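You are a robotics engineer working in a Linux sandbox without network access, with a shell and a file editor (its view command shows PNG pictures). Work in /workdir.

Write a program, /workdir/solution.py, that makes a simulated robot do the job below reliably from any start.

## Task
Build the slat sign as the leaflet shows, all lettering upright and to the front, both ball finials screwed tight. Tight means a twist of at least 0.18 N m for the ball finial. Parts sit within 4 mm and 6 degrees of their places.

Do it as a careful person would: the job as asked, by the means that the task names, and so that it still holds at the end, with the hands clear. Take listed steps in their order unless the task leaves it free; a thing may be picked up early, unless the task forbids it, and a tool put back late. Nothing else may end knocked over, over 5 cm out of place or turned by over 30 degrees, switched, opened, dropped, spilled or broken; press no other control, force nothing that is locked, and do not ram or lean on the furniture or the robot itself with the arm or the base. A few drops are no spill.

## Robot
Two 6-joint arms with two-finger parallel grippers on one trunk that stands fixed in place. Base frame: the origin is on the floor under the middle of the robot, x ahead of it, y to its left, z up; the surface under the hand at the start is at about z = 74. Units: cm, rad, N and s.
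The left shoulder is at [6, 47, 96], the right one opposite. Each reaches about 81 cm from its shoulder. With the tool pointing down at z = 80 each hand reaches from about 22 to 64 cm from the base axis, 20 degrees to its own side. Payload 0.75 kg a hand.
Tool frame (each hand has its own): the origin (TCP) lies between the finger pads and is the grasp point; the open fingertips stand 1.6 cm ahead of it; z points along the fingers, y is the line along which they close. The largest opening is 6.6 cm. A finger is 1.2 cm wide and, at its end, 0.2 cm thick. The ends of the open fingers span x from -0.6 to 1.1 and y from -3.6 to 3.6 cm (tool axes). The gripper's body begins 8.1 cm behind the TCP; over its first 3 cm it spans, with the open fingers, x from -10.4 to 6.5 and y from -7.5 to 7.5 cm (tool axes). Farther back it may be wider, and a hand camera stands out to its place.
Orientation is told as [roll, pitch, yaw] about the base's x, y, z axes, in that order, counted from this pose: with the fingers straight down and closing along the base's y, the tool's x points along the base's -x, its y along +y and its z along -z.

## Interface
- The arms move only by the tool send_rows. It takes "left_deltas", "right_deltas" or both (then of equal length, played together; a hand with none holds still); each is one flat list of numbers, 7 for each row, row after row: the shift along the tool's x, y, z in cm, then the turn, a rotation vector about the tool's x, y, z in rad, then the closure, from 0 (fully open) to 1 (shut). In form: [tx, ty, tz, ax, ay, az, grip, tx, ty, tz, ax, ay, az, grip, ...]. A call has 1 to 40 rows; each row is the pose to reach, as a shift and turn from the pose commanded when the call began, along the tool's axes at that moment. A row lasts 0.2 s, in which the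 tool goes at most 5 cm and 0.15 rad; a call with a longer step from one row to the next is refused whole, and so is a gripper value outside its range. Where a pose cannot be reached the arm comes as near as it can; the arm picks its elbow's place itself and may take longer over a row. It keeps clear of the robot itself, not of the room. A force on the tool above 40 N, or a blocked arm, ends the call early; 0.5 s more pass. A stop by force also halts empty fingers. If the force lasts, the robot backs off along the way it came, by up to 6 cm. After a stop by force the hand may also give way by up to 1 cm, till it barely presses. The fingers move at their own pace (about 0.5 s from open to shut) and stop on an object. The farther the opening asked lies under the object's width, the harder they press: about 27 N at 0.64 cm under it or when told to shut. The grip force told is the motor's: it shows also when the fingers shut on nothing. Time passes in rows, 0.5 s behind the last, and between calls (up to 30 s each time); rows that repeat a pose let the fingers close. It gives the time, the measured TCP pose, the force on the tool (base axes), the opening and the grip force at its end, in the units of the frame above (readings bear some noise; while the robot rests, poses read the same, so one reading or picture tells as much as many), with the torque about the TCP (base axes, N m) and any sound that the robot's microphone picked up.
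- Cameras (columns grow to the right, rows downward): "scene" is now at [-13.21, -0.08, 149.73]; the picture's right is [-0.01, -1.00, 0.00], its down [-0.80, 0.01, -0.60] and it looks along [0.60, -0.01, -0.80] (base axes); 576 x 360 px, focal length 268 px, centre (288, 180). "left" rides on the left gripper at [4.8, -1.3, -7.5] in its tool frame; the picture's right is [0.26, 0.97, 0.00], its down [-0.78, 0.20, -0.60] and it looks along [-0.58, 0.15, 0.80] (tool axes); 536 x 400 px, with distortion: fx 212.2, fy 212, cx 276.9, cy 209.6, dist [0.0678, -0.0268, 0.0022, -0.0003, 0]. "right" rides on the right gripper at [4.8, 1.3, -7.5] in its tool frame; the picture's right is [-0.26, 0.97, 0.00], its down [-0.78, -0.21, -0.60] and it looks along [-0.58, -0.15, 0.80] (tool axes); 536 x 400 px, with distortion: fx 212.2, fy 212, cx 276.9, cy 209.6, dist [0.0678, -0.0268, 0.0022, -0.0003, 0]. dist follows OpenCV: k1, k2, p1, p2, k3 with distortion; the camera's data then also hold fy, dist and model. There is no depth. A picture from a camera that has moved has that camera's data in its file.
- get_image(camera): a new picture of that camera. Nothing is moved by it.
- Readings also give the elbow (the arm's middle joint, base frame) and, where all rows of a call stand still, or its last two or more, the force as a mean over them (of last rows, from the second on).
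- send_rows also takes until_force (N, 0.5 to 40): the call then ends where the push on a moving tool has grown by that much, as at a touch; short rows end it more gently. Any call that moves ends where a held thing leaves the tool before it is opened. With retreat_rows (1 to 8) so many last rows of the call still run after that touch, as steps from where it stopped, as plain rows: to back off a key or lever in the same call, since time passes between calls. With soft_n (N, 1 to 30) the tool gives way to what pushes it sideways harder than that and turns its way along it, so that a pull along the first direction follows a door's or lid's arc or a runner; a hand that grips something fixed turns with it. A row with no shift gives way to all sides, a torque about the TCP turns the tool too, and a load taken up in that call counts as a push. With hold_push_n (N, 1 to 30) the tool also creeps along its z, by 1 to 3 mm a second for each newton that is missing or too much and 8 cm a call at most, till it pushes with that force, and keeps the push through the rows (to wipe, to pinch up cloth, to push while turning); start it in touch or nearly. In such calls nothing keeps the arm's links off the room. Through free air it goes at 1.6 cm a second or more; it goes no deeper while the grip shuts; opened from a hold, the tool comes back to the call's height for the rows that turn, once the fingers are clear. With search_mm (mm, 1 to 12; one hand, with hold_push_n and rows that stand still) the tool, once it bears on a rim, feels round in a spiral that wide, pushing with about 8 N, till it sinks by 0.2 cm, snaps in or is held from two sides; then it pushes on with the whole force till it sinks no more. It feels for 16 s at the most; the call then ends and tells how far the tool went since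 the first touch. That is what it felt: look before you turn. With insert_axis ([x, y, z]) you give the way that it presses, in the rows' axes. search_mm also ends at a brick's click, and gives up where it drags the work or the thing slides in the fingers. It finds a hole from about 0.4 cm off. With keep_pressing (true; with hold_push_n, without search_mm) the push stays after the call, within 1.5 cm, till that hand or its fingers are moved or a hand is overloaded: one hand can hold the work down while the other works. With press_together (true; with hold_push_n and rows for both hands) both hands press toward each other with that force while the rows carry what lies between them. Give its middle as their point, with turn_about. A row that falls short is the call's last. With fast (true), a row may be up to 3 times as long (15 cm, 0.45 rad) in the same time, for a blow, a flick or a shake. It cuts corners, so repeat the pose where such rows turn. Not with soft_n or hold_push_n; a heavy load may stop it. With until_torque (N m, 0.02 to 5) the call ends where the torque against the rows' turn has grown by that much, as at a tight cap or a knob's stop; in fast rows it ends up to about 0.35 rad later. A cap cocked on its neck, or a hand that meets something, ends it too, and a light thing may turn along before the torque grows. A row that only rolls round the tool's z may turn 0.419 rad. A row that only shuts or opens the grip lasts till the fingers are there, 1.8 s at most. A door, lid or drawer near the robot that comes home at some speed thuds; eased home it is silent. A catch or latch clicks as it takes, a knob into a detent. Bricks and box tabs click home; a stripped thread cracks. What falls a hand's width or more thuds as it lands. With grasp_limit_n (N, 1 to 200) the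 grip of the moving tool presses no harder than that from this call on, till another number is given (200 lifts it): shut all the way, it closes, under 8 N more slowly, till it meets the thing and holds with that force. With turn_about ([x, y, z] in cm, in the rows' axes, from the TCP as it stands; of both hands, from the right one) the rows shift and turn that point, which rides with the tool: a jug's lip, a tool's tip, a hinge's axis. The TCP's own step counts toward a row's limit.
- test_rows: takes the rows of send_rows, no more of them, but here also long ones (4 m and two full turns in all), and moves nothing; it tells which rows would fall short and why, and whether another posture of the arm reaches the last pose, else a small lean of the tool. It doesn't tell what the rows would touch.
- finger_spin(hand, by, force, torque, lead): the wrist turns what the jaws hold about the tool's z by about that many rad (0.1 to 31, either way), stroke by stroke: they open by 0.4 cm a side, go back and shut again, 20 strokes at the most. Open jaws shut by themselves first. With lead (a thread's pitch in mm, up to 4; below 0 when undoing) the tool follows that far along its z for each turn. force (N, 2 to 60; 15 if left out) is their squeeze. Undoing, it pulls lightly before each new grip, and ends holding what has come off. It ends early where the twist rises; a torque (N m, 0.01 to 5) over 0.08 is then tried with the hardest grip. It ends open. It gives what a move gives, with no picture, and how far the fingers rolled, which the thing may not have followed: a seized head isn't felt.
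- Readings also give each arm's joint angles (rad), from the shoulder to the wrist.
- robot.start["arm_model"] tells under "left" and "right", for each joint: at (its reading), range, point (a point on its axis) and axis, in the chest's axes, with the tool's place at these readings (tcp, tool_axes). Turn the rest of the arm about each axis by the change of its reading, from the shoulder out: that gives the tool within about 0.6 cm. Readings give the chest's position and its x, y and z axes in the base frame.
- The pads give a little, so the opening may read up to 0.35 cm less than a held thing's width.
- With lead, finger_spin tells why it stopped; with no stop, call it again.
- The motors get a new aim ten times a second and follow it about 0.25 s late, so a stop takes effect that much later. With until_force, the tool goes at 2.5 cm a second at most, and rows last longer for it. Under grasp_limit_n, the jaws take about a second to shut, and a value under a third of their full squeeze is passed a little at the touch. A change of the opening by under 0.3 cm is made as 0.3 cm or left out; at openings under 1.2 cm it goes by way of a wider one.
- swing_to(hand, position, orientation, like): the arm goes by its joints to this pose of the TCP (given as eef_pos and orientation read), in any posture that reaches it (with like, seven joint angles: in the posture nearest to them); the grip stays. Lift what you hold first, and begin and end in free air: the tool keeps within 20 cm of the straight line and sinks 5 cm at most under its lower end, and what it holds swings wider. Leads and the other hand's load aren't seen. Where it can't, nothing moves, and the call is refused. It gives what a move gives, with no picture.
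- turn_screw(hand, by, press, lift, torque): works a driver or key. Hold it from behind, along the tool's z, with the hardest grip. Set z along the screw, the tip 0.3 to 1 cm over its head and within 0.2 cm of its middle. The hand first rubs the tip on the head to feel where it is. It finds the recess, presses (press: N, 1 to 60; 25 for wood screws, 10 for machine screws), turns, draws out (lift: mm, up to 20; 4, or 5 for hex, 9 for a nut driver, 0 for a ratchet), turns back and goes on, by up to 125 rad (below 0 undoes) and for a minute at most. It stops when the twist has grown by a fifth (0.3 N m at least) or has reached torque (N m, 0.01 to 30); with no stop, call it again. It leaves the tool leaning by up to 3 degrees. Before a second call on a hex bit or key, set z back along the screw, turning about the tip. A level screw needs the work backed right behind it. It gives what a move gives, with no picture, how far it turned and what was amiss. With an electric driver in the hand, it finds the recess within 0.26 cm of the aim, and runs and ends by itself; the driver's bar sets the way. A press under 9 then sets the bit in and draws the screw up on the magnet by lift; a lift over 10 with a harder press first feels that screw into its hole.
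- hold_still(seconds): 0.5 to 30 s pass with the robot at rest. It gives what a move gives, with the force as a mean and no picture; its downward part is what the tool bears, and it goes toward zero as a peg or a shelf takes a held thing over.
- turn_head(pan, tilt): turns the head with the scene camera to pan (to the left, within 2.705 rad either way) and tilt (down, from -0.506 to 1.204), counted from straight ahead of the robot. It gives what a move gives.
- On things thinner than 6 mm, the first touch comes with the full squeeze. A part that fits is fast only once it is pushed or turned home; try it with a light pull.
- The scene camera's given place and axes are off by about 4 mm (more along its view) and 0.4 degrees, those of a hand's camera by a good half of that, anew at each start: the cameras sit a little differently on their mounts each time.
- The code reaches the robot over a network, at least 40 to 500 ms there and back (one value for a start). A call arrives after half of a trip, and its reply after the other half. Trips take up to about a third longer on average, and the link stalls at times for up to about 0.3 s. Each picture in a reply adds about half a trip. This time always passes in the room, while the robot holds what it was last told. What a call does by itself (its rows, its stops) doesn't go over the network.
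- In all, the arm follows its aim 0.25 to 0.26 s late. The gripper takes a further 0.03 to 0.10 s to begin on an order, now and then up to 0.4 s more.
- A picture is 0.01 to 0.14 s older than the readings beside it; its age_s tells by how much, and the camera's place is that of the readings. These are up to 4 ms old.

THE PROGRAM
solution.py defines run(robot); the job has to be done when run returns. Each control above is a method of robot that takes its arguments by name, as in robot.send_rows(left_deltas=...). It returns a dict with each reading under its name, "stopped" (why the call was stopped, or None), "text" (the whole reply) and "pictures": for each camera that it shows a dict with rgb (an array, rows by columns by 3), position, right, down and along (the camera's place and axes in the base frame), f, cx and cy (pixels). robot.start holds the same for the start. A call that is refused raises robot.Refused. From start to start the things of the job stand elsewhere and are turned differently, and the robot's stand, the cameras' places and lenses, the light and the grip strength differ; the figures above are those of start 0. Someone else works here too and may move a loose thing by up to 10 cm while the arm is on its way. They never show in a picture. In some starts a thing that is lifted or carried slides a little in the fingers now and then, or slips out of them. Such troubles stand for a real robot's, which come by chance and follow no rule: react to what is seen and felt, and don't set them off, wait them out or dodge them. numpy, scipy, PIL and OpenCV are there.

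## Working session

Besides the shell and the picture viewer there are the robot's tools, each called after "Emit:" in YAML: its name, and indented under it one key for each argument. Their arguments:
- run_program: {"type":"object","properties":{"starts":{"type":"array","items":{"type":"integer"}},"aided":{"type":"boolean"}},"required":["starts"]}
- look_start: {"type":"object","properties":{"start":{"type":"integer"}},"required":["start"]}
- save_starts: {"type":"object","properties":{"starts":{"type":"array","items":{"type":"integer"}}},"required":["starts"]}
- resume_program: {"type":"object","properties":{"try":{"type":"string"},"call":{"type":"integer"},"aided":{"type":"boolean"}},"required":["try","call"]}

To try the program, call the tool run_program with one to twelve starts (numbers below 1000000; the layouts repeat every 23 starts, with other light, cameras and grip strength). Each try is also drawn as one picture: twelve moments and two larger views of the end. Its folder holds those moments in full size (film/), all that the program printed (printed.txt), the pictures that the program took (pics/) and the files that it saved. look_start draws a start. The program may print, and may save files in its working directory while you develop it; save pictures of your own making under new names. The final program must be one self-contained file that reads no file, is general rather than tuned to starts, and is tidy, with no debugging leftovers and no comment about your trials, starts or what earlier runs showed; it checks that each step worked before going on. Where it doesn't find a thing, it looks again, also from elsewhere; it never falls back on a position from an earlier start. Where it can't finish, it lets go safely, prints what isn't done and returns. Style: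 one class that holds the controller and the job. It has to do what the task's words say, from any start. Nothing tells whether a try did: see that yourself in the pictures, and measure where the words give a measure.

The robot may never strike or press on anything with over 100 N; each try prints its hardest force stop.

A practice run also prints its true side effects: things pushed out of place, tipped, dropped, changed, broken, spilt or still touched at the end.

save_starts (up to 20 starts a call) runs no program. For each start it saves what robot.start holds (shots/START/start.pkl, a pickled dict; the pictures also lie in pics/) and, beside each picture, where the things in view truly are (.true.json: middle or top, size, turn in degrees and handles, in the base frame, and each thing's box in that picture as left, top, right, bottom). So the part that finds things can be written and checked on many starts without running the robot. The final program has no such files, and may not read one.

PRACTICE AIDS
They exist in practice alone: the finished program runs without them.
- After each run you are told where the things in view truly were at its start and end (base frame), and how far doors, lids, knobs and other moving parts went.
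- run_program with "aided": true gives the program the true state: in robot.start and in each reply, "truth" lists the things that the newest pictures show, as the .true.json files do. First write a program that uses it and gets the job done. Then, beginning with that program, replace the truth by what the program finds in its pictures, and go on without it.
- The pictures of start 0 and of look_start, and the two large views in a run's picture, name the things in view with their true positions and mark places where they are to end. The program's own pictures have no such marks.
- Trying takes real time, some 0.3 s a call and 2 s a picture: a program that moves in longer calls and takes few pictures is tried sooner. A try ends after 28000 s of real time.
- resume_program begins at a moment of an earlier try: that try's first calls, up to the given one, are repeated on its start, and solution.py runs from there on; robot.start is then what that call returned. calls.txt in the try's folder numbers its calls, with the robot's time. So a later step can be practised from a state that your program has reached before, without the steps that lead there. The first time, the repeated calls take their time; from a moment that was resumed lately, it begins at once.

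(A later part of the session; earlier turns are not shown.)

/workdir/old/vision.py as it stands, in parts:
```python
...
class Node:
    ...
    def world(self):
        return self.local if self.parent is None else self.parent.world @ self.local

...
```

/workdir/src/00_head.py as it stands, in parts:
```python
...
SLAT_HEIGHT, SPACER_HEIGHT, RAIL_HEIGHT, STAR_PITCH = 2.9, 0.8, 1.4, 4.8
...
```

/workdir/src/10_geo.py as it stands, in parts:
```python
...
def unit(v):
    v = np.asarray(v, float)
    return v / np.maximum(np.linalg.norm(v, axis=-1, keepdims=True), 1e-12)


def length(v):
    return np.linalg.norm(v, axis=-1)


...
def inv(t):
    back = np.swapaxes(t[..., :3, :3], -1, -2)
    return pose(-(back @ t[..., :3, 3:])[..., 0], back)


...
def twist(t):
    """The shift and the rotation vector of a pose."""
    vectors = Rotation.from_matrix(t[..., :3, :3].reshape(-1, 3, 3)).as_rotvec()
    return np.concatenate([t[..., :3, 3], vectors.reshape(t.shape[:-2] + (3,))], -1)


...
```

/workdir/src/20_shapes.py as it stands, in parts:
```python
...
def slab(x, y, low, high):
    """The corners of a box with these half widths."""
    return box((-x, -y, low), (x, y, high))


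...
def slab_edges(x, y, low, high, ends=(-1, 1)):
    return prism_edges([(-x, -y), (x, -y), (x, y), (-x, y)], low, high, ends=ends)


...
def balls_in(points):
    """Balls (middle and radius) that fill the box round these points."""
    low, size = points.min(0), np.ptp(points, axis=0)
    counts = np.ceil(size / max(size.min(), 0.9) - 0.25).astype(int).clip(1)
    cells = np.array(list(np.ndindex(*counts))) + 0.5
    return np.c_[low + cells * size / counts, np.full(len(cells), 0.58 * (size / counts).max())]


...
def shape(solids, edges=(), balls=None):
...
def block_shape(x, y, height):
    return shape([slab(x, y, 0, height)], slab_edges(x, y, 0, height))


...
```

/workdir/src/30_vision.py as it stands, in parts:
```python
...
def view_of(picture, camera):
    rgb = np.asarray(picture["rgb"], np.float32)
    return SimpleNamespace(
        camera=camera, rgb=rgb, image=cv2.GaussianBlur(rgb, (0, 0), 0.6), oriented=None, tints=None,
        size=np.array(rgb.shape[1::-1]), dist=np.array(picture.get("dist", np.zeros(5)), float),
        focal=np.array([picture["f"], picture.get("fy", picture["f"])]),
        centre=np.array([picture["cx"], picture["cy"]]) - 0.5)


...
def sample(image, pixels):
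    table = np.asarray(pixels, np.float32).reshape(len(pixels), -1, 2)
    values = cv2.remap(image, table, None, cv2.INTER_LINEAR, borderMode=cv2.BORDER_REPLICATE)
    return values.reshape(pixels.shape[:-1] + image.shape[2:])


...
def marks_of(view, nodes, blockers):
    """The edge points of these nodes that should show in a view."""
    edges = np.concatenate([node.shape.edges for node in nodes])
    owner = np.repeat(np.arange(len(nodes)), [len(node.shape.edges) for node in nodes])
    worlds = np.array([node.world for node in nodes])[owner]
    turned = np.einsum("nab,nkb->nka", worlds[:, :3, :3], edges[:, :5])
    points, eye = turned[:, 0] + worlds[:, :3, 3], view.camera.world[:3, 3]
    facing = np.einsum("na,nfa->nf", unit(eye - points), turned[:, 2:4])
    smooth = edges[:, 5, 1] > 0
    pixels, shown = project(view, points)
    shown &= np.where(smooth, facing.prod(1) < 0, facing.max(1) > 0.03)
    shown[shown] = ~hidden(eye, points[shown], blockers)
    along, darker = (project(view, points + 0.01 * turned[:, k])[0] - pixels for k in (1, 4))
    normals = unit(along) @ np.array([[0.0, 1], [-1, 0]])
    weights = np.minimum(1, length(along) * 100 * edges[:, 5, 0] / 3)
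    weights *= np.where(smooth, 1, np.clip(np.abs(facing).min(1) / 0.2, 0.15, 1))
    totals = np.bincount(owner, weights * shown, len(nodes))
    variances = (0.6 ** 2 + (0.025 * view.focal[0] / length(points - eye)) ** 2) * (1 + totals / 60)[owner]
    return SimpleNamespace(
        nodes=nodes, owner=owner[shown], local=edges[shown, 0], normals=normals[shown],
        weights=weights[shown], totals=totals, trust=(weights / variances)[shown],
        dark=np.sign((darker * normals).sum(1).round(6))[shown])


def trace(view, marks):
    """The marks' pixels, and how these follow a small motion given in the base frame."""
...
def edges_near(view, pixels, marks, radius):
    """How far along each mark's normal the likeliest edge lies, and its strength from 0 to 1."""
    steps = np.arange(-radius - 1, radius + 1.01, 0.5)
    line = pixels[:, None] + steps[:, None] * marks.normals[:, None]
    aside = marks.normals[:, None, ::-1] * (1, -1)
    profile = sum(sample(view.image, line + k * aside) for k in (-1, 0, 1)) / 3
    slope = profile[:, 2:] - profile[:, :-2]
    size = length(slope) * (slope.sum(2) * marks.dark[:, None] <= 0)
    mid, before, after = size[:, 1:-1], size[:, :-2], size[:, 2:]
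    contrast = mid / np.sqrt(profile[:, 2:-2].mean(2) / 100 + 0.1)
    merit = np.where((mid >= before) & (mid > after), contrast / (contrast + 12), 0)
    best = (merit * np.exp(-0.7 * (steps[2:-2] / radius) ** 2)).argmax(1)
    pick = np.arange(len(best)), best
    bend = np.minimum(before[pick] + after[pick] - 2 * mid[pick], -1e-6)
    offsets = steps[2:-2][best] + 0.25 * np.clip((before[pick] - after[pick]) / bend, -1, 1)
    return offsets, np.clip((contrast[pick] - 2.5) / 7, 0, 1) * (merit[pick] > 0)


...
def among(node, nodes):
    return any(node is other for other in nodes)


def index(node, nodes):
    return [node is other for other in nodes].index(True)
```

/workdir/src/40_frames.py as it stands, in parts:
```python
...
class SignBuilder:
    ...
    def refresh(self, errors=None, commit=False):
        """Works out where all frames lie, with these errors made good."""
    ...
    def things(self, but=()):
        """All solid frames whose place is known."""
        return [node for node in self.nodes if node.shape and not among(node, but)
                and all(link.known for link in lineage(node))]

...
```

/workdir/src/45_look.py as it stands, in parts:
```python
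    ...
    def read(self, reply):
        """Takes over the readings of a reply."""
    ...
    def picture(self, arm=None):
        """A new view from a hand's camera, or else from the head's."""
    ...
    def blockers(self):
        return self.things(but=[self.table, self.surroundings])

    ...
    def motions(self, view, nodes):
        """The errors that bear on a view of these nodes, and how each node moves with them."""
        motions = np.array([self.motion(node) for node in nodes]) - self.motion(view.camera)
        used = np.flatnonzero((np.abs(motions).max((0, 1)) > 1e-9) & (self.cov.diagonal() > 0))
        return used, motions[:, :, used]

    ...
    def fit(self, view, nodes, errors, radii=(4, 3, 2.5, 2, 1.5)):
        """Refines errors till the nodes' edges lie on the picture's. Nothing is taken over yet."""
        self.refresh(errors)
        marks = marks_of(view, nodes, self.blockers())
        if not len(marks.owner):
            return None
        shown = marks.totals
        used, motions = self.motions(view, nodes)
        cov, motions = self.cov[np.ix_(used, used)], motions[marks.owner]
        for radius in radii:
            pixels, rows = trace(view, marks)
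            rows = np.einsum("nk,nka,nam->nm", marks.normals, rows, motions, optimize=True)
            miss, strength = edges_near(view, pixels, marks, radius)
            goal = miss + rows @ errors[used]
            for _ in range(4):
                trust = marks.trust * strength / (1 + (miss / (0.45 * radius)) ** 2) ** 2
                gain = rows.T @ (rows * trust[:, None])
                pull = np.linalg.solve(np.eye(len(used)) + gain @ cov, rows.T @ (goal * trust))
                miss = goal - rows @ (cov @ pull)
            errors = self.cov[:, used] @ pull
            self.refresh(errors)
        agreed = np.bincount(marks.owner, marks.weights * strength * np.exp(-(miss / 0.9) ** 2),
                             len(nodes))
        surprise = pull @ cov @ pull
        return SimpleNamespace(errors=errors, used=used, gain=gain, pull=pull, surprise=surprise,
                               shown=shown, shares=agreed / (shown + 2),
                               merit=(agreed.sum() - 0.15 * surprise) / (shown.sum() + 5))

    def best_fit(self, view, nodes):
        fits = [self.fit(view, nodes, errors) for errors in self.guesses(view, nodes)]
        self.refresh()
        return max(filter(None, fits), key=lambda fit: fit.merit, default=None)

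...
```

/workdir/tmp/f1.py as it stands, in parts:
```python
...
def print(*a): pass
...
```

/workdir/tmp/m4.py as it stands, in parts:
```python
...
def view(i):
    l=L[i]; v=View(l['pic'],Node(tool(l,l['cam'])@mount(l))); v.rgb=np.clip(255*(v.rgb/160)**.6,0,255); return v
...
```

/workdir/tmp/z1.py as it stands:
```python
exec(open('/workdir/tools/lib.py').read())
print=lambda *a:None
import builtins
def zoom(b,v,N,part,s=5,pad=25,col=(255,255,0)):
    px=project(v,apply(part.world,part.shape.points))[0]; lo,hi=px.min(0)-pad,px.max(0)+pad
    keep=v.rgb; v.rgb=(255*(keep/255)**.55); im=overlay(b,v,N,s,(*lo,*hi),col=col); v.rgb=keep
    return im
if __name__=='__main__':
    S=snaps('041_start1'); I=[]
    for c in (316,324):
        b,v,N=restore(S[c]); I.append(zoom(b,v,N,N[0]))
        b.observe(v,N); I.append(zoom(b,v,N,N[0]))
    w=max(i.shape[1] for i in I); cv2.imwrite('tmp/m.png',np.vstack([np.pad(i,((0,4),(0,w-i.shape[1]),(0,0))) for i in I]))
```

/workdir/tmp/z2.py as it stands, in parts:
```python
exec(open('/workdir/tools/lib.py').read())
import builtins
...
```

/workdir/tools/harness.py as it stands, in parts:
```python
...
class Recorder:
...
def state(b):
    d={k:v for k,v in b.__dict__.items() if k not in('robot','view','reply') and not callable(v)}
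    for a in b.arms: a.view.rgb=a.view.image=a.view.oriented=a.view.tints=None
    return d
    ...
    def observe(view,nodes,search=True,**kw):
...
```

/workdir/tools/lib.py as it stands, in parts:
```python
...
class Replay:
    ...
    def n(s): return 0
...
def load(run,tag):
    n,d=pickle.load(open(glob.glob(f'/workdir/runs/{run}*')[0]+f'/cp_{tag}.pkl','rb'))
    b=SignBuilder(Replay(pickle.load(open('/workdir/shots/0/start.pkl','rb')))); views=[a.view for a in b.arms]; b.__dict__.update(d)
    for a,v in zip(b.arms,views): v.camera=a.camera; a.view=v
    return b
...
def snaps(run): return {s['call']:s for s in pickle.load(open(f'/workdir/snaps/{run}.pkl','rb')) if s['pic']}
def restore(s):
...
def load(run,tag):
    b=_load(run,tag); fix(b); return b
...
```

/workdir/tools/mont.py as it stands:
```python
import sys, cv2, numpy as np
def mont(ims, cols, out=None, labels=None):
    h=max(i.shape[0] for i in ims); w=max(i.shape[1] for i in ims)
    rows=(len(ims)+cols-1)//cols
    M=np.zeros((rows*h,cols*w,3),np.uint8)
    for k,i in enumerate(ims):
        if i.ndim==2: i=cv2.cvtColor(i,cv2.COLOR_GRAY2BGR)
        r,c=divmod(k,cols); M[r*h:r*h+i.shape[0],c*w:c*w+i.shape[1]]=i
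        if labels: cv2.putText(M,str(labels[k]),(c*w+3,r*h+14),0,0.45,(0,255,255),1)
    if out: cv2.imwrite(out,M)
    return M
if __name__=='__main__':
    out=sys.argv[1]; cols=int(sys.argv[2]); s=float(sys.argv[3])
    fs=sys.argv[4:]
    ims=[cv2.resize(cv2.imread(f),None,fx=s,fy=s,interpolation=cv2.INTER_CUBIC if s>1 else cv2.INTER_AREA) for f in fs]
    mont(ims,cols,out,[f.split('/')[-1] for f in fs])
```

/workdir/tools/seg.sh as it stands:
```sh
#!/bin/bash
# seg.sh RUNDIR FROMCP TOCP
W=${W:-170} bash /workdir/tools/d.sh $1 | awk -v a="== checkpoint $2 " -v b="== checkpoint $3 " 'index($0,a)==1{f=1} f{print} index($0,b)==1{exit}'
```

```bash
cd /workdir && ls snaps; cat src/20_shapes.py | sed -n 1,135p
```

```text
040_start1.pkl
040_start11.pkl
040_start13.pkl
040_start15.pkl
040_start2.pkl
040_start5.pkl
040_start6.pkl
040_start7.pkl
040_start8.pkl
041_start1.pkl
041_start7.pkl
# ---------------------------------------------------------------------------------------------
# Shapes: convex solids that hide and block, balls that fill them, and points on their edges.

def box(low, high):
    return np.array(list(itertools.product(*zip(low, high))), float)


def slab(x, y, low, high):
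    """The corners of a box with these half widths."""
    return box((-x, -y, low), (x, y, high))


def edge(a, b, face, other=None, dark=(0, 0, 0), smooth=False, margin=0.12):
    """Points on an edge between two faces.

    `dark` points to its darker side, if that is known. A smooth edge shows only as an outline.
    """
    a, b = np.array(a, float), np.array(b, float)
    span = max(length(b - a) - 2 * margin, length(b - a) / 3)
    count = max(1, round(span / 0.25))
    rows = np.zeros((count, 6, 3))
    rows[:, 0] = (a + b) / 2 + np.outer((np.arange(count) + 0.5) / count - 0.5, unit(b - a) * span)
    rows[:, 1:] = (unit(b - a), unit(face), unit(face if other is None else other), dark,
                   (span / count, smooth, 0))
    return rows


def lifted(outline, level, axis=2):
    return np.roll(np.c_[outline, np.full(len(outline), level)], axis + 1, 1)


def prism_edges(outline, low, high, axis=2, ends=(-1, 1)):
    """The edges of a counter-clockwise outline that is drawn out along an axis."""
    levels = {-1: lifted(outline, low, axis), 1: lifted(outline, high, axis)}
    along = np.eye(3)[axis]
    sides = np.roll(levels[1], -1, 0) - levels[1]
    normals = np.cross(sides, along)
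    out = []
    for i, normal in enumerate(normals):
        if np.cross(normals[i - 1], normal)[axis] > 0:
            out.append(edge(levels[-1][i], levels[1][i], normals[i - 1], normal))
        out += [edge(levels[end][i], levels[end][i] + sides[i], normal, end * along) for end in ends]
    return out


def slab_edges(x, y, low, high, ends=(-1, 1)):
    return prism_edges([(-x, -y), (x, -y), (x, y), (-x, y)], low, high, ends=ends)


def ring(radius, sides, start=0.5):
    angles = (np.arange(sides) + start) * 2 * np.pi / sides
    return np.c_[np.cos(angles), np.sin(angles)] * radius


def hole_edges(x, level, width, sides=4):
    rim = lifted(ring(width / 2 / np.cos(np.pi / sides), sides), 0)
    middle = np.array([x, 0, level])
    return [edge(middle + a, middle + b, Z, dark=-unit(a + b), margin=0.12 * (sides == 4))
            for a, b in zip(rim, np.roll(rim, -1, 0))]


def lathe(profile, sides=8):
    return np.concatenate([lifted(ring(radius, sides), level) for radius, level in profile])


def lathe_edges(profile, sides=24):
    """The outlines of a round thing, given by (radius, height) from the bottom up."""
    rims = lathe(profile, sides).reshape(-1, sides, 3)
    sideways = np.roll(rims, -1, 1) - rims
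    faces = [np.tile(-Z, (sides, 1)), *np.cross(sideways[:-1], np.diff(rims, axis=0)),
             np.tile(Z, (sides, 1))]
    out = []
    for k, i in np.ndindex(len(rims), sides):
        point, above = rims[k, i], faces[k + 1]
        out.append(edge(point, point + sideways[k, i], faces[k][i], above[i], smooth=True, margin=0))
        if k + 1 < len(rims):
            out.append(edge(point, rims[k + 1, i], above[i - 1], above[i], smooth=True, margin=0))
    return out


def balls_in(points):
    """Balls (middle and radius) that fill the box round these points."""
    low, size = points.min(0), np.ptp(points, axis=0)
    counts = np.ceil(size / max(size.min(), 0.9) - 0.25).astype(int).clip(1)
    cells = np.array(list(np.ndindex(*counts))) + 0.5
    return np.c_[low + cells * size / counts, np.full(len(cells), 0.58 * (size / counts).max())]


def planes_of(points):
    planes = ConvexHull(points).equations
    return planes[np.unique(planes.round(4), axis=0, return_index=True)[1]]


def shape(solids, edges=(), balls=None):
    points = np.concatenate(solids)
    middle = (points.min(0) + points.max(0)) / 2
    planes = [planes_of(s) for s in solids]
    return SimpleNamespace(
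        planes=np.concatenate(planes), counts=[len(p) for p in planes], points=points,
        middle=middle, radius=length(points - middle).max(),
        edges=np.concatenate([np.zeros((0, 6, 3)), *edges]),
        balls=np.concatenate([balls_in(s) for s in solids]) if balls is None else np.array(balls))


def foot_shape():
    label = [edge((-6.8, -4.33, z), (6.8, -4.33, z), -Y, dark=(z - 2) * Z) for z in (0.57, 3.05)]
    holes = [e for x in (-POST_X, POST_X) for e in hole_edges(x, FOOT_HEIGHT, 1.6)]
    size = 11.5, 4.28, 0, FOOT_HEIGHT
    return shape([slab(*size)], slab_edges(*size) + holes + label)


def post_shape():
    """Its origin lies where the tenon begins; the groove faces along x."""
    outline = [(-1.2, -1.2), (1.2, -1.2), (1.2, -0.45), (0.4, -0.45), (0.4, 0.45), (1.2, 0.45),
               (1.2, 1.2), (-1.2, 1.2)]
    tenon, stud = (0.77, 0.77, -TENON, 0), [(0.25, POST_HEIGHT), (0.25, POST_HEIGHT + STUD)]
    solids = [slab(1.2, 1.2, 0, POST_HEIGHT), slab(*tenon), lathe(stud, 4)]
    return shape(solids, prism_edges(outline, 0, POST_HEIGHT) + slab_edges(*tenon, ends=(-1,))
                 + lathe_edges(stud, 12))


def block_shape(x, y, height):
    return shape([slab(x, y, 0, height)], slab_edges(x, y, 0, height))


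def rail_shape():
    holes = [e for x in (-STAR_PITCH, 0, STAR_PITCH) for e in hole_edges(x, RAIL_HEIGHT, 0.88)]
    holes += [e for x in (-POST_X, POST_X) for e in hole_edges(x, RAIL_HEIGHT, 0.8, 10)]
    return shape([slab(10.6, 1.2, 0, RAIL_HEIGHT)], slab_edges(10.6, 1.2, 0, RAIL_HEIGHT) + holes)


def finial_shape():
    neck, ball = [(0.87, 0), (0.87, 1.0)], [(0.9, 1.0), (1.39, 1.65), (1.39, 2.55), (0.77, 3.2)]
    return shape([lathe(neck), lathe(ball)], lathe_edges(neck) + lathe_edges(ball),
                 balls=[(0, 0, 0.85, 0.85), (0, 0, 2, 1.4)])
```

```bash
cd /workdir && cat > tmp/z3.py <<'E'
exec(open('/workdir/tools/lib.py').read())
import builtins; P=builtins.print; print=lambda *a:None
KINDS=['spacer','slat','post','rail','foot','star','finial','stud']
def kind(n): 
    for k in KINDS:
        if n.name.endswith(k): return k
def feats(b,v,N):
    """after a plain fit: residuals, rows, features"""
    N=[n for n in N if among(n,b.things()) and kind(n)]
    if not N: return
    fit=b.best_fit(v,N)
    if not fit or fit.surprise>30: return
    N=[n for n,sh,s in zip(N,fit.shown,fit.shares) if sh>10 and s>.5]
    if not N: return
    b.refresh(fit.errors); m=marks_of(v,N,b.blockers())
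    if not len(m.owner): return
    used,mo=b.motions(v,N); px,rows=trace(v,m)
    J=np.einsum("nk,nka,nam->nm",m.normals,rows,mo[m.owner],optimize=True)
    miss,st=edges_near(v,px,m,2.5)
    E=np.concatenate([n.shape.edges for n in N]); own=np.repeat(np.arange(len(N)),[len(n.shape.edges) for n in N])
    key={(o,*e[0],*e[1]):i for i,(o,e) in enumerate(zip(own,E))}; key2={(o,*e[0]):i for i,(o,e) in enumerate(zip(own,E))}
    E=E[[key2[(o,*l)] for o,l in zip(m.owner,m.local)]]
    W=np.array([n.world for n in N])[m.owner]; T=np.einsum('nab,nkb->nka',W[:,:3,:3],E[:,:4]); p=T[:,0]+W[:,:3,3]
    ray=unit(v.camera.world[:3,3]-p); f=np.einsum('na,nfa->nf',ray,T[:,2:4]); sil=f.prod(1)<0
    u=unit(np.cross(ray,T[:,1])); u*=np.sign((u*(T[:,2]+T[:,3])).sum(1))[:,None]
    c=np.abs(np.einsum('na,nfa->nf',u,T[:,2:4])); g=np.einsum('nk,nka,na->n',m.normals,rows[:,:,:3],u)
    at=px+m.normals*miss[:,None]; hi=sample(v.image,at+2.5*m.normals).mean(1)+5; lo=sample(v.image,at-2.5*m.normals).mean(1)+5
    ks=np.array([KINDS.index(kind(n)) for n in N])[m.owner]; smooth=E[:,5,1]>0; ks[(ks==2)&smooth]=7
    H=np.zeros((len(p),1+2*len(KINDS))); H[:,0]=-(hi-lo)/(hi+lo)
    H[np.arange(len(p)),1+ks]=-g*c.min(1)*sil*~smooth
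    H[np.arange(len(p)),1+len(KINDS)+ks]=g*np.where(smooth,1,c.sum(1))*sil
    ok=(st>.5)&sil
    return dict(r=(miss+J@fit.errors[used])[ok],miss=miss[ok],J=J[ok],H=H[ok],w=(m.trust*st)[ok],cov=b.cov[np.ix_(used,used)])
if __name__=='__main__':
    for run in sys.argv[1:]:
        S=snaps(run); D=[]
        for c in list(S):
            b,v,N=restore(S[c]); d=feats(b,v,N)
            if d and len(d['r'])>10: D.append(d)
        pickle.dump(D,open(f'/workdir/tmp/feat_{run}.pkl','wb'))
E
cat > tmp/z4.py <<'E'
import pickle,glob,numpy as np
np.set_printoptions(precision=3,suppress=True,linewidth=200)
def solve(D,cols):
    beta=np.zeros(len(cols)); res=[d['miss'] for d in D]
    for it in range(4):
        A=np.eye(len(cols))*1e-3; y=0; keep=[]
        for d,r in zip(D,res):
            w=d['w']/(1+(r/1.0)**2)**2; J,H=d['J'],d['H'][:,cols]; G=J.T@(J*w[:,None]); K=d['cov']@np.linalg.inv(np.eye(len(G))+G@d['cov'])
            Si=lambda M:M*w[:,None]-(J*w[:,None])@(K@(J.T@(M*w[:,None])))
            A+=H.T@Si(H); y=y+H.T@Si(d['r'][:,None])[:,0]; keep.append((w,K))
        beta=np.linalg.solve(A,y); res=[]
        for d,(w,K) in zip(D,keep):
            r=d['r']-d['H'][:,cols]@beta; res.append(r-d['J']@(K@(d['J'].T@(r*w))))
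    return beta,np.sqrt(np.diag(np.linalg.inv(A))),np.median(np.abs(np.concatenate(res)))
ALL=[]
for f in sorted(glob.glob('tmp/feat_*.pkl')):
    D=pickle.load(open(f,'rb')); ALL+=D; b,s,m=solve(D,[0,1,2,3,4]); print(f[9:-4],len(D),b,s,round(m,3))
print('dark spacer slat post rail foot star finial stud')
for cols in ([0],list(range(0,7)),[0]+list(range(9,17)),list(range(17))):
    b,s,m=solve(ALL,cols); print(cols,'\n',b,'\n',s,m)
E
(timeout 550 python tmp/z3.py 041_start1 040_start6 040_start2 & timeout 550 python tmp/z3.py 041_start7 040_start13 040_start15; wait); python tmp/z4.py
```

```text
040_start13 180 [0.09  0.052 0.036 0.004 0.02 ] [0.033 0.004 0.004 0.004 0.004] 0.15
040_start15 189 [0.472 0.05  0.037 0.    0.011] [0.038 0.004 0.004 0.004 0.004] 0.171
040_start2 50 [ 0.713  0.     0.    -0.03   0.   ] [ 0.086 31.623 31.623  0.011 31.623] 0.217
040_start6 177 [0.066 0.053 0.04  0.01  0.019] [0.036 0.004 0.004 0.004 0.004] 0.142
041_start1 112 [ 0.562  0.039  0.033  0.002 -0.042] [0.048 0.004 0.007 0.004 0.032] 0.177
041_start7 126 [ 0.401  0.045  0.036 -0.004 -0.025] [0.047 0.004 0.005 0.005 0.033] 0.158
dark spacer slat post rail foot star finial stud
[0] 
 [0.564] 
 [0.014] 0.18743423698231057
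[0, 1, 2, 3, 4, 5, 6] 
 [0.224 0.052 0.038 0.002 0.017 0.051 0.033] 
 [0.017 0.002 0.002 0.002 0.002 0.004 0.004] 0.16482856983584782
[0, 9, 10, 11, 12, 13, 14, 15, 16] 
 [ 0.225 -0.017 -0.013 -0.001 -0.005 -0.016 -0.008  0.004  0.009] 
 [0.018 0.001 0.001 0.001 0.001 0.001 0.001 0.002 0.001] 0.17127604869726554
[0, 1, 2, 3, 4, 5, 6, 7, 8, 9, 10, 11, 12, 13, 14, 15, 16] 
 [ 0.207  0.05   0.021 -0.001  0.026  0.047  0.047  0.     0.    -0.001 -0.006 -0.001  0.003 -0.002  0.004  0.004  0.009] 
 [ 0.018  0.004  0.005  0.005  0.008  0.009  0.01  31.623 31.623  0.001  0.002  0.002  0.003  0.003  0.003  0.002  0.001] 0.16416271198821575
```

```bash
cd /workdir && cat > tmp/z5.py <<'E'
import sys
src=open('/workdir/tmp/z3.py').read().split("if __name__")[0]; exec(src)
GAM=float(sys.argv[1]); _en=edges_near
def en2(view,pixels,marks,radius):
    off,st=_en(view,pixels,marks,radius)
    if getattr(view,'lin',None) is None: view.lin=cv2.GaussianBlur((view.rgb/255)**GAM,(0,0),0.6)
    steps=np.arange(-3,3.01,.5); line=(pixels+off[:,None]*marks.normals)[:,None]+steps[:,None]*marks.normals[:,None]
    aside=marks.normals[:,None,::-1]*(1,-1)
    pr=sum(sample(view.lin,line+k*aside) for k in(-1,0,1))/3; size=length(pr[:,2:]-pr[:,:-2])
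    mid,before,after=size[:,1:-1],size[:,:-2],size[:,2:]
    best=(mid*(np.abs(steps[2:-2])<1.1)).argmax(1); pick=np.arange(len(best)),best
    bend=np.minimum(before[pick]+after[pick]-2*mid[pick],-1e-9)
    return off+steps[2:-2][best]+.25*np.clip((before[pick]-after[pick])/bend,-1,1),st
edges_near=en2
for run in sys.argv[2:]:
    S=snaps(run); D=[]
    for c in list(S)[::2]:
        b,v,N=restore(S[c]); d=feats(b,v,N)
        if d and len(d['r'])>10: D.append(d)
    pickle.dump(D,open(f'/workdir/tmp/feat_{run}.pkl','wb'))
E
(timeout 550 python tmp/z5.py 2.2 041_start1 040_start6 040_start2 & timeout 550 python tmp/z5.py 2.2 041_start7 040_start13 040_start15; wait); python tmp/z4.py
```

```text
040_start13 90 [-0.295  0.053  0.035  0.004  0.018] [0.048 0.005 0.005 0.005 0.006] 0.162
040_start15 95 [-0.226  0.049  0.035 -0.002  0.014] [0.054 0.005 0.006 0.006 0.006] 0.175
040_start2 25 [ 0.117  0.     0.    -0.026  0.   ] [ 0.121 31.623 31.623  0.014 31.623] 0.23
040_start6 89 [-0.273  0.054  0.042  0.012  0.014] [0.051 0.006 0.006 0.006 0.005] 0.151
041_start1 56 [-0.364  0.044  0.019  0.004 -0.078] [0.071 0.006 0.012 0.006 0.054] 0.185
041_start7 64 [-0.243  0.049  0.031 -0.003 -0.045] [0.072 0.006 0.008 0.007 0.06 ] 0.163
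dark spacer slat post rail foot star finial stud
[0] 
 [0.032] 
 [0.021] 0.18936775507243198
[0, 1, 2, 3, 4, 5, 6] 
 [-0.319  0.052  0.036  0.003  0.015  0.045  0.04 ] 
 [0.025 0.002 0.003 0.003 0.003 0.005 0.005] 0.16747070411637904
[0, 9, 10, 11, 12, 13, 14, 15, 16] 
 [-0.32  -0.018 -0.013 -0.002 -0.004 -0.015 -0.01   0.003  0.007] 
 [0.026 0.001 0.001 0.001 0.001 0.002 0.002 0.002 0.002] 0.1757488687329838
[0, 1, 2, 3, 4, 5, 6, 7, 8, 9, 10, 11, 12, 13, 14, 15, 16] 
 [-0.33   0.053  0.017 -0.006  0.025  0.04   0.052  0.     0.     0.    -0.007 -0.003  0.004 -0.002  0.004  0.003  0.007] 
 [ 0.026  0.005  0.008  0.007  0.011  0.013  0.014 31.623 31.623  0.002  0.003  0.002  0.004  0.005  0.004  0.002  0.002] 0.1676117463820619
```

```bash
cd /workdir && cp -r src old/src_ctx8
sed -n 135,200p src/20_shapes.py; cat src/00_head.py src/40_frames.py; cat tools/sub.py
```

```text
                 balls=[(0, 0, 0.85, 0.85), (0, 0, 2, 1.4)])


def star_shape():
    """Its origin lies at the top of the hole that its peg stands in."""
    outline = ring(np.tile([[2.2], [1.1]], (5, 1)), 10, start=0) + (1.9, 0)
    rays = [outline[[i - 1, i, i + 1, (i + 5) % 10]] for i in range(0, 10, 2)]
    peg = 0.4, 0.4, -1.1, 0.9
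    solids = [np.r_[lifted(ray, -0.4, 1), lifted(ray, 0.4, 1)] for ray in rays] + [slab(*peg)]
    return shape(solids, prism_edges(outline, -0.4, 0.4, axis=1) + slab_edges(*peg, ends=(-1,)),
                 balls=balls_in(slab(2, 0.4, -1.1, 4.1)))


def rack_shape(rails, height):
    bars = [box((x - 0.45, -9.6, 0), (x + 0.45, 9.6, height)) for x in (-rails, rails)]
    return shape(bars + [slab(rails + 0.45, 9.8, 0, 0.45)])


def leaflet_shape():
    lean = turn(X, -30 * DEG)
    rim = apply(lean, lifted([(0, -21.5), (30.7, -21.5), (30.7, 21.5), (0, 21.5)], 0, axis=1))
    edges = [edge(a, b, -lean[:3, 1], dark=unit((a + b) / 2 - rim.mean(0)))
             for a, b in zip(rim, np.roll(rim, -1, 0))]
    return shape([np.r_[rim, rim + 0.5 * Y]], edges)


def surroundings_shape(left):
    """The space kept clear over the other kits and their leaflets; one kit begins this far left."""
    return shape([box((38, left, 70), (100, 120, 80)), box((74, 33, 70), (100, 120, 106)),
                  box((20, -120, 70), (100, -57, 81)), box((55, -120, 70), (100, -62, 106))], balls=[])


def finger_shape(side):
    """One finger in the tool's axes, with its pad's tip at y = 0."""
    flip = np.array([1, side, 1])
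    tip = np.array([(-0.23, 0.03, 1.6), (0.73, 0.03, 1.6), (0.73, 0.19, 1.6), (-0.23, 0.19, 1.6),
                    (-2.27, 0.58, -4), (1.43, 1.85, -2), (2.0, 0.4, -2), (-1.5, 1.85, -2),
                    (-2.3, 2.3, -4.6)]) * flip
    root = np.array([(x, y, z) for y in (0.3, 2.4) for x, z in
                     [(1.7, -2), (2.9, -3.2), (3, -4.6), (2.3, -7.6), (-2.7, -7.6), (-2.5, -4.6)]])
    pad, outer = flip * (0, -1, -0.1), flip * (0, 1, 0.46)
    edges = [edge(tip[0], tip[4], pad, (-1, 0, 0.36), X, smooth=True),
             edge(tip[2], tip[5], (1, 0, 0.2), outer, side * -Y, smooth=True),
             edge(tip[0], tip[1], pad, Z, -Z, smooth=True)]
    balls = np.array([(0, 0.15, 1.4, 0.2), (0.55, 0.15, 1.4, 0.2), (-0.15, 0.3, 0.9, 0.33),
                      (0.55, 0.3, 0.9, 0.33), (-0.3, 0.52, 0.2, 0.45), (0.6, 0.52, 0.2, 0.45),
                      (-0.5, 0.8, -0.7, 0.6), (0.65, 0.8, -0.7, 0.6), (-0.8, 1.15, -2, 0.85),
                      (1, 1.15, -2, 0.85), (-1.3, 1.4, -4, 1.15), (1.8, 1.4, -4, 1.2),
                      (-1.4, 1.4, -6.3, 1.3), (1.3, 1.4, -6.3, 1.3)]) * (1, side, 1, 1)
    return shape([tip, root * flip], edges, balls)


def hand_shape(side):
    """The gripper's body with its cameras."""
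    return shape([box((-3, -7.5, -10.2), (1.7, 7.5, -7.6)), box((-3.8, -3, -21), (2.2, 3, -10)),
                  box((-10.4, -2.5, -14.2), (-4, 0, -9.8)), box((-10.4, 0, -14.2), (-4, 2.5, -9.8)),
                  box((3.6, -1.6 - 1.3 * side, -10), (6.6, 1.6 - 1.3 * side, -7.1))])


"""Builds the slat sign with two arms.

Parts, arms and cameras are frames in one tree, with one joint Gaussian over their errors. Each
picture corrects it by laying the edges of the parts' known shapes on the edges that show. Moves
are planned in joint space against the same shapes. Units are cm, rad, N and s.
"""
import heapq
import itertools
from types import SimpleNamespace

import cv2
import numpy as np
from scipy.ndimage import map_coordinates
from scipy.optimize import linear_sum_assignment
from scipy.spatial import ConvexHull
from scipy.spatial.transform import Rotation

X, Y, Z = np.eye(3)
DEG = np.pi / 180
TABLE = 74.0

# The arms.
JOINTS = [0, 1, 3, 4, 5, 6]
UPPER_ARM, FOREARM, HAND = np.array([5.95, 0, 30.0]), 30.0, 19.97
LOWEST = np.array([-2.0, -1.7, 0.33, -2.4, 0.22, -2.95])
HIGHEST = np.array([2.0, 1.19, 2.95, 2.4, 2.1, 2.95])
MASSES = np.array([0.79, 0.32, 0.41, 0.115, 0.6])
GIVE = np.array([3, 3, 3, 12, 15, 30]) * 1e-3
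STICKING = np.array([5.5, 12, 9, 2, 3, 6]) * 1e-3
WOBBLE = np.array([0.1] * 3 + [0.004] * 3)
SLIP = np.array([0.15, 0.05, 0.15, 0.02, 0.03, 0.008])
SLIDE = np.array([1.3, 0, 1.3, 0, 0.2, 0])
NUDGE = np.array([0.3, 0.3, 0, 0, 0, 0.02])
LEVERS = np.array([45, 45, 35, 18, 20, 10])
OPEN = 6.6
FAR = 10.0
DOWN = np.diag([-1.0, 1.0, -1.0])
TIP = np.array([0.25, 0, 1.6])
LOOKOUTS = (33, 20, 99, 0, 0), (31, 10, 94, -75, 5), (44, 12, 100, -35, 25)

# The kit, and its order in the leaflet: slats from the bottom up, stars from left to right.
SLATS = ("green", "blue", "white", "yellow", "red")
STARS = ("red", "white", "blue")
FOOT_HEIGHT, POST_X, POST_HEIGHT, TENON, STUD = 3.6, 8.9, 18.7, 2.5, 2.4
BALL, STROKE, TIGHT, AMPLE_TWIST = 2.3 * Z, 5.6, 0.18, 0.26
SLAT_HEIGHT, SPACER_HEIGHT, RAIL_HEIGHT, STAR_PITCH = 2.9, 0.8, 1.4, 4.8

# Where both arms reach the top of the sign from above: the foot's x, y and yaw.
SITE = np.array([30.0, 0.0, -92 * DEG])
CHART_CORNER, CHART_CELL = np.array([21, -27, 0]), np.array([1.5, 1.5, 7.5 * DEG])
HAULS = np.r_[np.outer([3, 1.5], np.exp(2j * np.pi * np.arange(12) / 12)).ravel(), 0]
PIN_PRESS = 8.0

# Colours, as ranges of (brightness, red over green, blue over green), in logs against the table's.
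TINTS = {
    "brown": ((-1.3, 0.0, -0.16), (-0.3, 0.28, 0.1)),
    "wood": ((-1.2, -0.05, -0.45), (0.1, 0.25, -0.075)),
    "post": ((-1.4, 0.02, -0.6), (-0.17, 0.3, -0.11)),
    "dark": ((-4, -0.5, -0.35), (-0.62, 0.25, 0.5)),
    "white": ((-0.6, -0.4, 0.05), (1.5, -0.04, 0.34)),
    "red": ((-2.2, 0.33, -0.4), (0.1, 3, 0.5)),
    "green": ((-2.2, -3, -0.45), (0.1, -0.22, 0.15)),
    "blue": ((-2.2, -2, 0.33), (0.2, 0, 3)),
    "yellow": ((-1.4, -0.15, -3), (0.4, 0.22, -0.36)),
}


def require(condition, trouble):
    if not condition:
        raise RuntimeError(trouble)


# ---------------------------------------------------------------------------------------------

class SignBuilder:
    """The controller and the job."""

    def __init__(self, robot):
        self.robot = robot
        self.nodes, self.cov = [], np.zeros((0, 0))
        self.random = np.random.default_rng(0)
        self.head = self.add("head")
        self.scene = self.add("scene", sigma=[0.4, 0.4, 0.6] + [0.007] * 3, parent=self.head)
        self.arms = self.left, self.right = self.add_arm("left", 1), self.add_arm("right", -1)
        self.left.other, self.right.other = self.right, self.left
        self.add_room()
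        self.add_kit()
        self.add_holds()
        self.built, self.part = [], self.foot
        self.read(robot.start)

    # ----------------------------------------------------------------------------- the frames

    def add(self, name, rest=np.eye(4), sigma=0, parent=None, form=None, **extra):
        """A new frame. It lies within about `sigma` of `rest`, as seen from its parent."""
        node = SimpleNamespace(**{"name": name, "shape": form, "known": True, "probes": [],
                                  "colour": None, "arm": None, "stances": np.eye(4)[None], **extra})
        node.slot = np.arange(6) + len(self.cov)
        self.cov = np.pad(self.cov, (0, 6))
        self.nodes.append(node)
        self.put(node, rest, sigma, parent)
        return node

    def add_arm(self, name, side):
        arm = SimpleNamespace(
            name=name, side=side, q=np.zeros(6), offsets=np.zeros(6), aim=None, closure=0.0,
            width=OPEN, hold=None, held=None, lens=None, drag=np.c_[np.zeros(6), STICKING],
            drag_cov=np.tile(np.diag([3e-3, 2e-3]) ** 2, (6, 1, 1)))
        shoulder = self.robot.start["arm_model"][name]["point"][1] + 96 * Z
        arm.base = self.add("base", pose(shoulder), [0.45] * 3 + [0.002] * 3)
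        arm.joints = self.add("joints", sigma=np.array([1.5, 1.5, 2, 4, 3, 3]) * DEG,
                              parent=arm.base, arm=arm)
        arm.hand = self.add("hand", sigma=WOBBLE, parent=arm.joints, form=hand_shape(side))
        arm.mount = self.add("mount", sigma=[0.22] * 3 + [0.005] * 3, parent=arm.hand)
        arm.camera = self.add(name, parent=arm.mount)
        arm.grasp = self.add("grasp", parent=arm.hand)
        arm.fingers = [self.add("finger", parent=arm.hand, form=finger_shape(s)) for s in (1, -1)]
        arm.links = [self.add("upper arm", form=shape([box((-3, -4, -4), (7, 4, 33))])),
                     self.add("forearm", form=shape([slab(3, 3.2, -3, 33)]))]
        arm.body = [arm.hand, *arm.fingers, *arm.links]
        return arm

    def add_room(self):
        self.table = self.add("table", form=shape([box((10, -150, 60), (150, 150, TABLE))], balls=[]))
        self.add("platform", form=shape([box((-40, -60, 60), (18.5, 60, 83.6)),
                                         box((-8, 37, 80), (17, 57, 100)),
                                         box((-8, -57, 80), (17, -37, 100))], balls=[]))
        self.surroundings = self.add("other kits", form=surroundings_shape(34))

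    def add_kit(self):
        def loose(name, form, probes=()):
            return self.add(name, turn(Z, -np.pi / 2), form=form, probes=list(probes), known=False)

        def stocked(name, form, probes, holder, places, colour=None):
            return [self.add(name, place, [0.06, 0.04, 0.03, 0.015, 0.004, 0.005], holder, form,
                             probes=probes, colour=colour) for place in places]

        span = np.linspace(-1, 1, 9)
        self.foot = loose("foot", foot_shape(), (
            spots("brown", 1, 10.5 * span, [-3, 0, 3], 3.6)
            + spots("dark", 0.4, [-POST_X, POST_X], 0, 3.6)
            + spots("brown", -0.5, 9 * span, [-6, 6], 3.6)
            + spots("brown", -0.3, [-13, 13], [-2, 2], 3.6)))
        self.label_seen = False
        self.rail = loose("cross rail", rail_shape(), (
            spots("wood", 1, [-10, -7.4, -6.3, -3, -1.8, 1.8, 3, 6.3, 7.4, 10], [-0.6, 0.6], 1.4)
            + spots("dark", 0.6, [-POST_X, -STAR_PITCH, 0, STAR_PITCH, POST_X], 0, 1.4)
            + spots("dark", -0.6, [-6.8, -2.4, 2.4, 6.8], 0, 1.4)
            + spots("wood", -0.8, 9 * span, [-3.2, 3.2], 1.4)
            + spots("wood", -0.2, [-12.2, 12.2], 0, 1.4)))
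        self.post_rack = loose("post rack", block_shape(7, 3, 3.2))
        self.posts = stocked(
            "post", post_shape(), spots("post", 1, [-0.7, 0.7], 0, [0, 2, 9, 16, 18.3])
            + spots("post", -0.5, [-2.8, 2.8], 0, [2, 16]) + spots("post", -0.5, 0, 0, [-4, 21.5]),
            self.post_rack, [upright(-4, 0, 3.2, 0), upright(4, 0, 3.2, np.pi)])
        self.slat_rack = loose("slat rack", rack_shape(6.4, 1.3))
        self.slats = stocked(
            "slat", block_shape(8.4, 0.4, SLAT_HEIGHT), spots(None, 1, 7.8 * span, 0, 2.9)
            + spots(None, -0.4, [-9.6, 9.6], 0, 2.9),
            self.slat_rack, shift(0, 4.0 * np.arange(-2, 3), 0.5), SLATS)
        self.spacer_rack = loose("spacer rack", rack_shape(5, 1.6))
        self.spacers = stocked(
            "spacer", block_shape(8.4, 0.4, SPACER_HEIGHT), spots("dark", 1, 7.8 * span, 0, 0.6)
            + spots("dark", -0.8, 7.8 * span[::2], [-1.9, 1.9], 0.6)
            + spots("dark", -0.2, [-9.4, 9.4], 0, 0.6),
            self.spacer_rack, shift(0, 3.9 * np.arange(-2, 3), 1.2))
        self.finials = [loose("finial", finial_shape(), (
            spots("white", 1, [-0.6, 0, 0.6], [-0.6, 0, 0.6], 2.4)
            + spots("white", -0.8, [-2.5, 2.5], [-1, 1], 2.4)
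            + spots("white", -0.8, [-1, 1], [-2.5, 2.5], 2.4)
            + spots("red", -1, [-2, 2], [-2, 2], 2.4))) for _ in range(2)]
        self.star_rack = loose("star rack", block_shape(8.5, 2, 1.8))
        self.stars = stocked(
            "star", star_shape(), spots(None, 1, [-0.6, 0, 0.6], -0.4, [1.5, 2.3])
            + spots(None, -0.3, [-3.3, 3.3], -0.4, 1.5),
            self.star_rack, shift(7.0 * np.arange(-1, 2), 0, 1.8), STARS)
        self.leaflet = loose("leaflet", leaflet_shape(), (
            spots("white", 1, 21 * span, 0.6, 1) + spots("white", -1, 20 * span, -1.2, 0)
            + spots("white", -0.5, [-23, 23], 0.6, 1)))
        self.racks = [self.post_rack, self.slat_rack, self.spacer_rack, self.star_rack]
        self.parts = [self.foot, self.rail, *self.posts, *self.slats, *self.spacers,
                      *self.finials, *self.stars]

    def add_holds(self):
        """Gives each part the ways in which it can rest and be taken, also when it lies on a face."""
        def either(*sizes):
            return np.unique(np.outer([-1, 1], sizes))

        def flat(level, roll):
            return shift(z=level) @ turn(X, roll * DEG) @ shift(z=-0.4)

        leans, offsets = either(0, 5, 10, 15, 20, 27, 30), either(0, 1.5, 3, 3.8, 4.5)
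        tilts, rolls = either(*range(0, 16, 3)), turn(X, np.array([0, -90, 90, -45, 45]) * DEG)
        rail = [holds_of(2.4, 4.6, 3, either(0, 1.75, 3.5), 0.45, 2, leans, either(0, 8))]
        spacer = [holds_of(0.8, 2.6, 2.5, offsets, 0.15, 2, leans, tilts[1::2])]
        slat = [holds_of(0.8, 2.6, 4.5, offsets, 1.7, 2, leans, tilts)]
        slat += [holds_of(2.9, 3.9, 4, offsets, 0.25, 2, either(0, 15, 30, 40, 50),
                          base=flat(1.45, roll), lengthwise=True) for roll in (-90, 90)]
        finial = [holds_of(2.8, 4.8, 4, 0, 2.35, 16, range(0, 61, 10), pads=0.1 * X, lengthwise=True)]
        star = [holds_of(0.8, 3, 2.5, 0, 1.3, 2, leans, tilts),
                holds_of(2.55, 3.6, 3, 0, [0.3, 0.45], 2, either(10, 20, 30, 40),
                         base=flat(0.8, 90) @ turn(Z, np.pi / 2), lengthwise=True)]
        for parts, turns, holds in (
                ([self.rail], rolls[:1], rail), (self.spacers, rolls[:1], spacer),
                (self.slats, rolls, slat), (self.stars, rolls[:2], star),
                (self.finials, turn(X, [0, 73 * DEG]), finial),
                (self.posts, turn(Y, np.pi / 2) @ turn(Z, np.arange(4) * np.pi / 2), [post_holds()])):
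            for part in parts:
                part.stances, part.holds = stances(part.shape, turns), holds

    def put(self, node, rest, sigma, parent=None):
        """Gives a frame a new place, and forgets all else about it."""
        node.rest, node.parent = rest, parent
        node.world = (parent.world if parent else np.eye(4)) @ rest
        self.loosen(node, sigma, 0)

    def loosen(self, node, sigma, keep=1.0):
        """Adds doubt about a frame's place, and keeps only a share of the former error."""
        self.cov[node.slot] *= keep
        self.cov[:, node.slot] *= keep
        self.cov[node.slot, node.slot] += np.square(sigma)

    def unsettle(self, node, sigma):
        """Adds doubt that is given along and about the base's axes."""
        self.loosen(node, (np.reshape(sigma, (2, 3)) @ np.abs(node.world[:3, :3])).ravel())

    def hang(self, node, parent, world=None):
        """Hangs a frame on another one, where it is."""
        world = node.world if world is None else world
        change = np.eye(len(self.cov))
        change[node.slot] = np.linalg.solve(screws(world), self.motion(node) - self.motion(parent))
        self.cov = change @ self.cov @ change.T
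        node.parent, node.rest = parent, inv(parent.world) @ world if parent else world
        self.refresh()

    def motion(self, node):
        """How a frame moves, in the base frame, with each of the errors."""
        out = np.zeros((6, len(self.cov)))
        for link in lineage(node):
            out[:, link.slot] = link.screws if link.arm else screws(link.world)
        return out

    def doubt(self, node, seen_from=None):
        """The standard errors of a frame along and about its own axes."""
        rows = np.linalg.solve(screws(node.world), self.motion(node) - self.motion(seen_from))
        return np.sqrt(np.abs(np.diag(rows @ self.cov @ rows.T)))

    def refresh(self, errors=None, commit=False):
        """Works out where all frames lie, with these errors made good."""
        errors = np.zeros(len(self.cov)) if errors is None else errors
        for node, step in zip(self.nodes, untwist(errors.reshape(-1, 6))):
            if node.arm:
                arm, offsets = node.arm, node.arm.offsets + errors[node.slot]
                frames = arm.base.world @ chain(arm.side, arm.q + offsets)
                node.world, node.screws = frames[6], joint_screws(arm.side, frames).T
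                arm.links[0].rest, arm.links[1].rest = frames[1:3]
                arm.offsets = offsets if commit else arm.offsets
            else:
                local = node.rest @ step
                node.world = node.parent.world @ local if node.parent else local
                node.rest = local if commit else node.rest

    def things(self, but=()):
        """All solid frames whose place is known."""
        return [node for node in self.nodes if node.shape and not among(node, but)
                and all(link.known for link in lineage(node))]

    def children(self, node):
        return [other for other in self.nodes if other.parent is node]

def sub(f,a,b):
    f='/workdir/src/'+f; s=open(f).read(); assert s.count(a)==1,(f,a,s.count(a)); open(f,'w').write(s.replace(a,b))
```

```bash
cd /workdir && cat > tmp/ed.py <<'E'
import sys; sys.path.insert(0,'tools'); from sub import sub
sub('20_shapes.py','''def shape(solids, edges=(), balls=None):
    points = np.concatenate(solids)
''','''def shape(solids, edges=(), balls=None, bevel=0.0):
    points, edges = np.concatenate(solids), np.concatenate([np.zeros((0, 6, 3)), *edges])
    edges[:, 5, 2] = bevel * (1 - (edges[:, 2] * edges[:, 3]).sum(1)).clip(max=1)
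''')
sub('20_shapes.py','''        middle=middle, radius=length(points - middle).max(),
        edges=np.concatenate([np.zeros((0, 6, 3)), *edges]),
''','''        middle=middle, radius=length(points - middle).max(), edges=edges,
''')
sub('20_shapes.py','slab_edges(*size) + holes + label)','slab_edges(*size) + holes + label, bevel=0.05)')
sub('20_shapes.py','''def rail_shape():''','''def strip_shape(height, bevel):
    """The edges at its ends count threefold, as they alone show where it is lengthwise."""
    edges = slab_edges(8.4, 0.4, 0, height)
    return shape([slab(8.4, 0.4, 0, height)], edges + 2 * [e for e in edges if len(e) < 20], bevel=bevel)


def rail_shape():''')
sub('20_shapes.py','''    return shape([slab(10.6, 1.2, 0, RAIL_HEIGHT)], slab_edges(10.6, 1.2, 0, RAIL_HEIGHT) + holes)''','''    size = 10.6, 1.2, 0, RAIL_HEIGHT
    return shape([slab(*size)], slab_edges(*size) + holes, bevel=0.02)''')
sub('20_shapes.py','balls=balls_in(slab(2, 0.4, -1.1, 4.1)))','balls=balls_in(slab(2, 0.4, -1.1, 4.1)), bevel=0.04)')
sub('40_frames.py','block_shape(8.4, 0.4, SLAT_HEIGHT)','strip_shape(SLAT_HEIGHT, 0.04)')
sub('40_frames.py','block_shape(8.4, 0.4, SPACER_HEIGHT)','strip_shape(SPACER_HEIGHT, 0.05)')
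sub('30_vision.py','''    rgb = np.asarray(picture["rgb"], np.float32)
    return SimpleNamespace(
        camera=camera, rgb=rgb, image=cv2.GaussianBlur(rgb, (0, 0), 0.6), oriented=None, tints=None,
''','''    """A picture with its camera. In `light`, blur leaves an edge between dark and bright in its place."""
    rgb = np.asarray(picture["rgb"], np.float32)
    return SimpleNamespace(
        camera=camera, rgb=rgb, image=cv2.GaussianBlur(rgb, (0, 0), 0.6), oriented=None, tints=None,
        light=cv2.GaussianBlur((rgb / 100) ** 1.65, (0, 0), 0.6),
''')
sub('30_vision.py','''    return SimpleNamespace(
        nodes=nodes, owner=owner[shown], local=edges[shown, 0], normals''','''    local = edges[:, 0] - edges[:, 5, 2:] * edges[np.arange(len(edges)), 2 + np.abs(facing).argmax(1)]
    return SimpleNamespace(
        nodes=nodes, owner=owner[shown], local=local[shown], normals''')
sub('30_vision.py','sum(sample(view.image, line + k * aside)','sum(sample(view.light, line + k * aside)')
sub('30_vision.py','contrast = mid / np.sqrt(profile[:, 2:-2].mean(2) / 100 + 0.1)','contrast = 60 * mid / (profile[:, 2:-2].mean(2) + 0.02) ** 0.7')
E
python tmp/ed.py && sed -i 's/a.view.rgb=a.view.image=/a.view.light=a.view.rgb=a.view.image=/' tools/harness.py && cat > tmp/z6.py <<'E'
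exec(open('/workdir/tmp/z1.py').read().split("if __name__")[0])
def t(run,calls):
    S=snaps(run); I=[]
    for c in calls:
        b,v,N=restore(S[c]); before=inv(N[1].world)@N[0].world
        globals()['print']=lambda *a: builtins.print('      ',*a)
        b.observe(v,N); builtins.print(run,c,twist(inv(before)@inv(N[1].world)@N[0].world),b.shares)
        I.append(zoom(b,v,N,N[0],3))
    return I
I=t('041_start1',[316,364,424,474])+t('041_start7',[372,460])
w=max(i.shape[1] for i in I); cv2.imwrite('tmp/m.png',np.vstack([np.pad(i,((0,4),(0,w-i.shape[1]),(0,0))) for i in I]))
E
tools/seg.sh 041_start7 6 7 | grep seen | cut -c1-60 | head -4; python tmp/z6.py
```

```text
# 450 seen 2 [[-0.23, -0.08, 17.26], [-0.27, -0.12, 18.42]] 
# 454 seen 3 [[0.09, 0.23, 16.95], [0.03, 0.19, 18.33]] [1.5
# 463 seen 3 [[-0.02, 0.02, 14.08], [-0.05, -0.14, 15.07]] [
# 468 seen 3 [[0.04, -0.08, 14.0], [-0.01, 0.08, 15.27]] [1.
041_start1 316 [-0.1  -0.02  0.08  0.02 -0.02 -0.01] (5, array([0.68, 0.77, 0.73]), array([190, 101, 137]))
041_start1 364 [-0.26 -0.03  0.03  0.01  0.   -0.01] (7, array([0.75, 0.67, 0.72]), array([180,  57,  95]))
041_start1 424 [-0.01  0.2   0.02 -0.01 -0.01 -0.03] (8, array([0.78, 0.7 , 0.69]), array([188,  94, 132]))
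041_start1 474 [ 0.38  0.06 -0.27  0.   -0.06 -0.  ] (12, array([0.72, 0.74, 0.71]), array([171,  87, 140]))
041_start7 372 [-0.25  0.08  0.11  0.    0.02  0.01] (8, array([0.74, 0.77, 0.78]), array([170, 103, 143]))Traceback (most recent call last):
  File "/workdir/tmp/z6.py", line 10, in <module>
    I=t('041_start1',[316,364,424,474])+t('041_start7',[372,460])
                                        ~^^^^^^^^^^^^^^^^^^^^^^^^
  File "/workdir/tmp/z6.py", line 5, in t
    b,v,N=restore(S[c]); before=inv(N[1].world)@N[0].world
                  ~^^^
KeyError: 460
```

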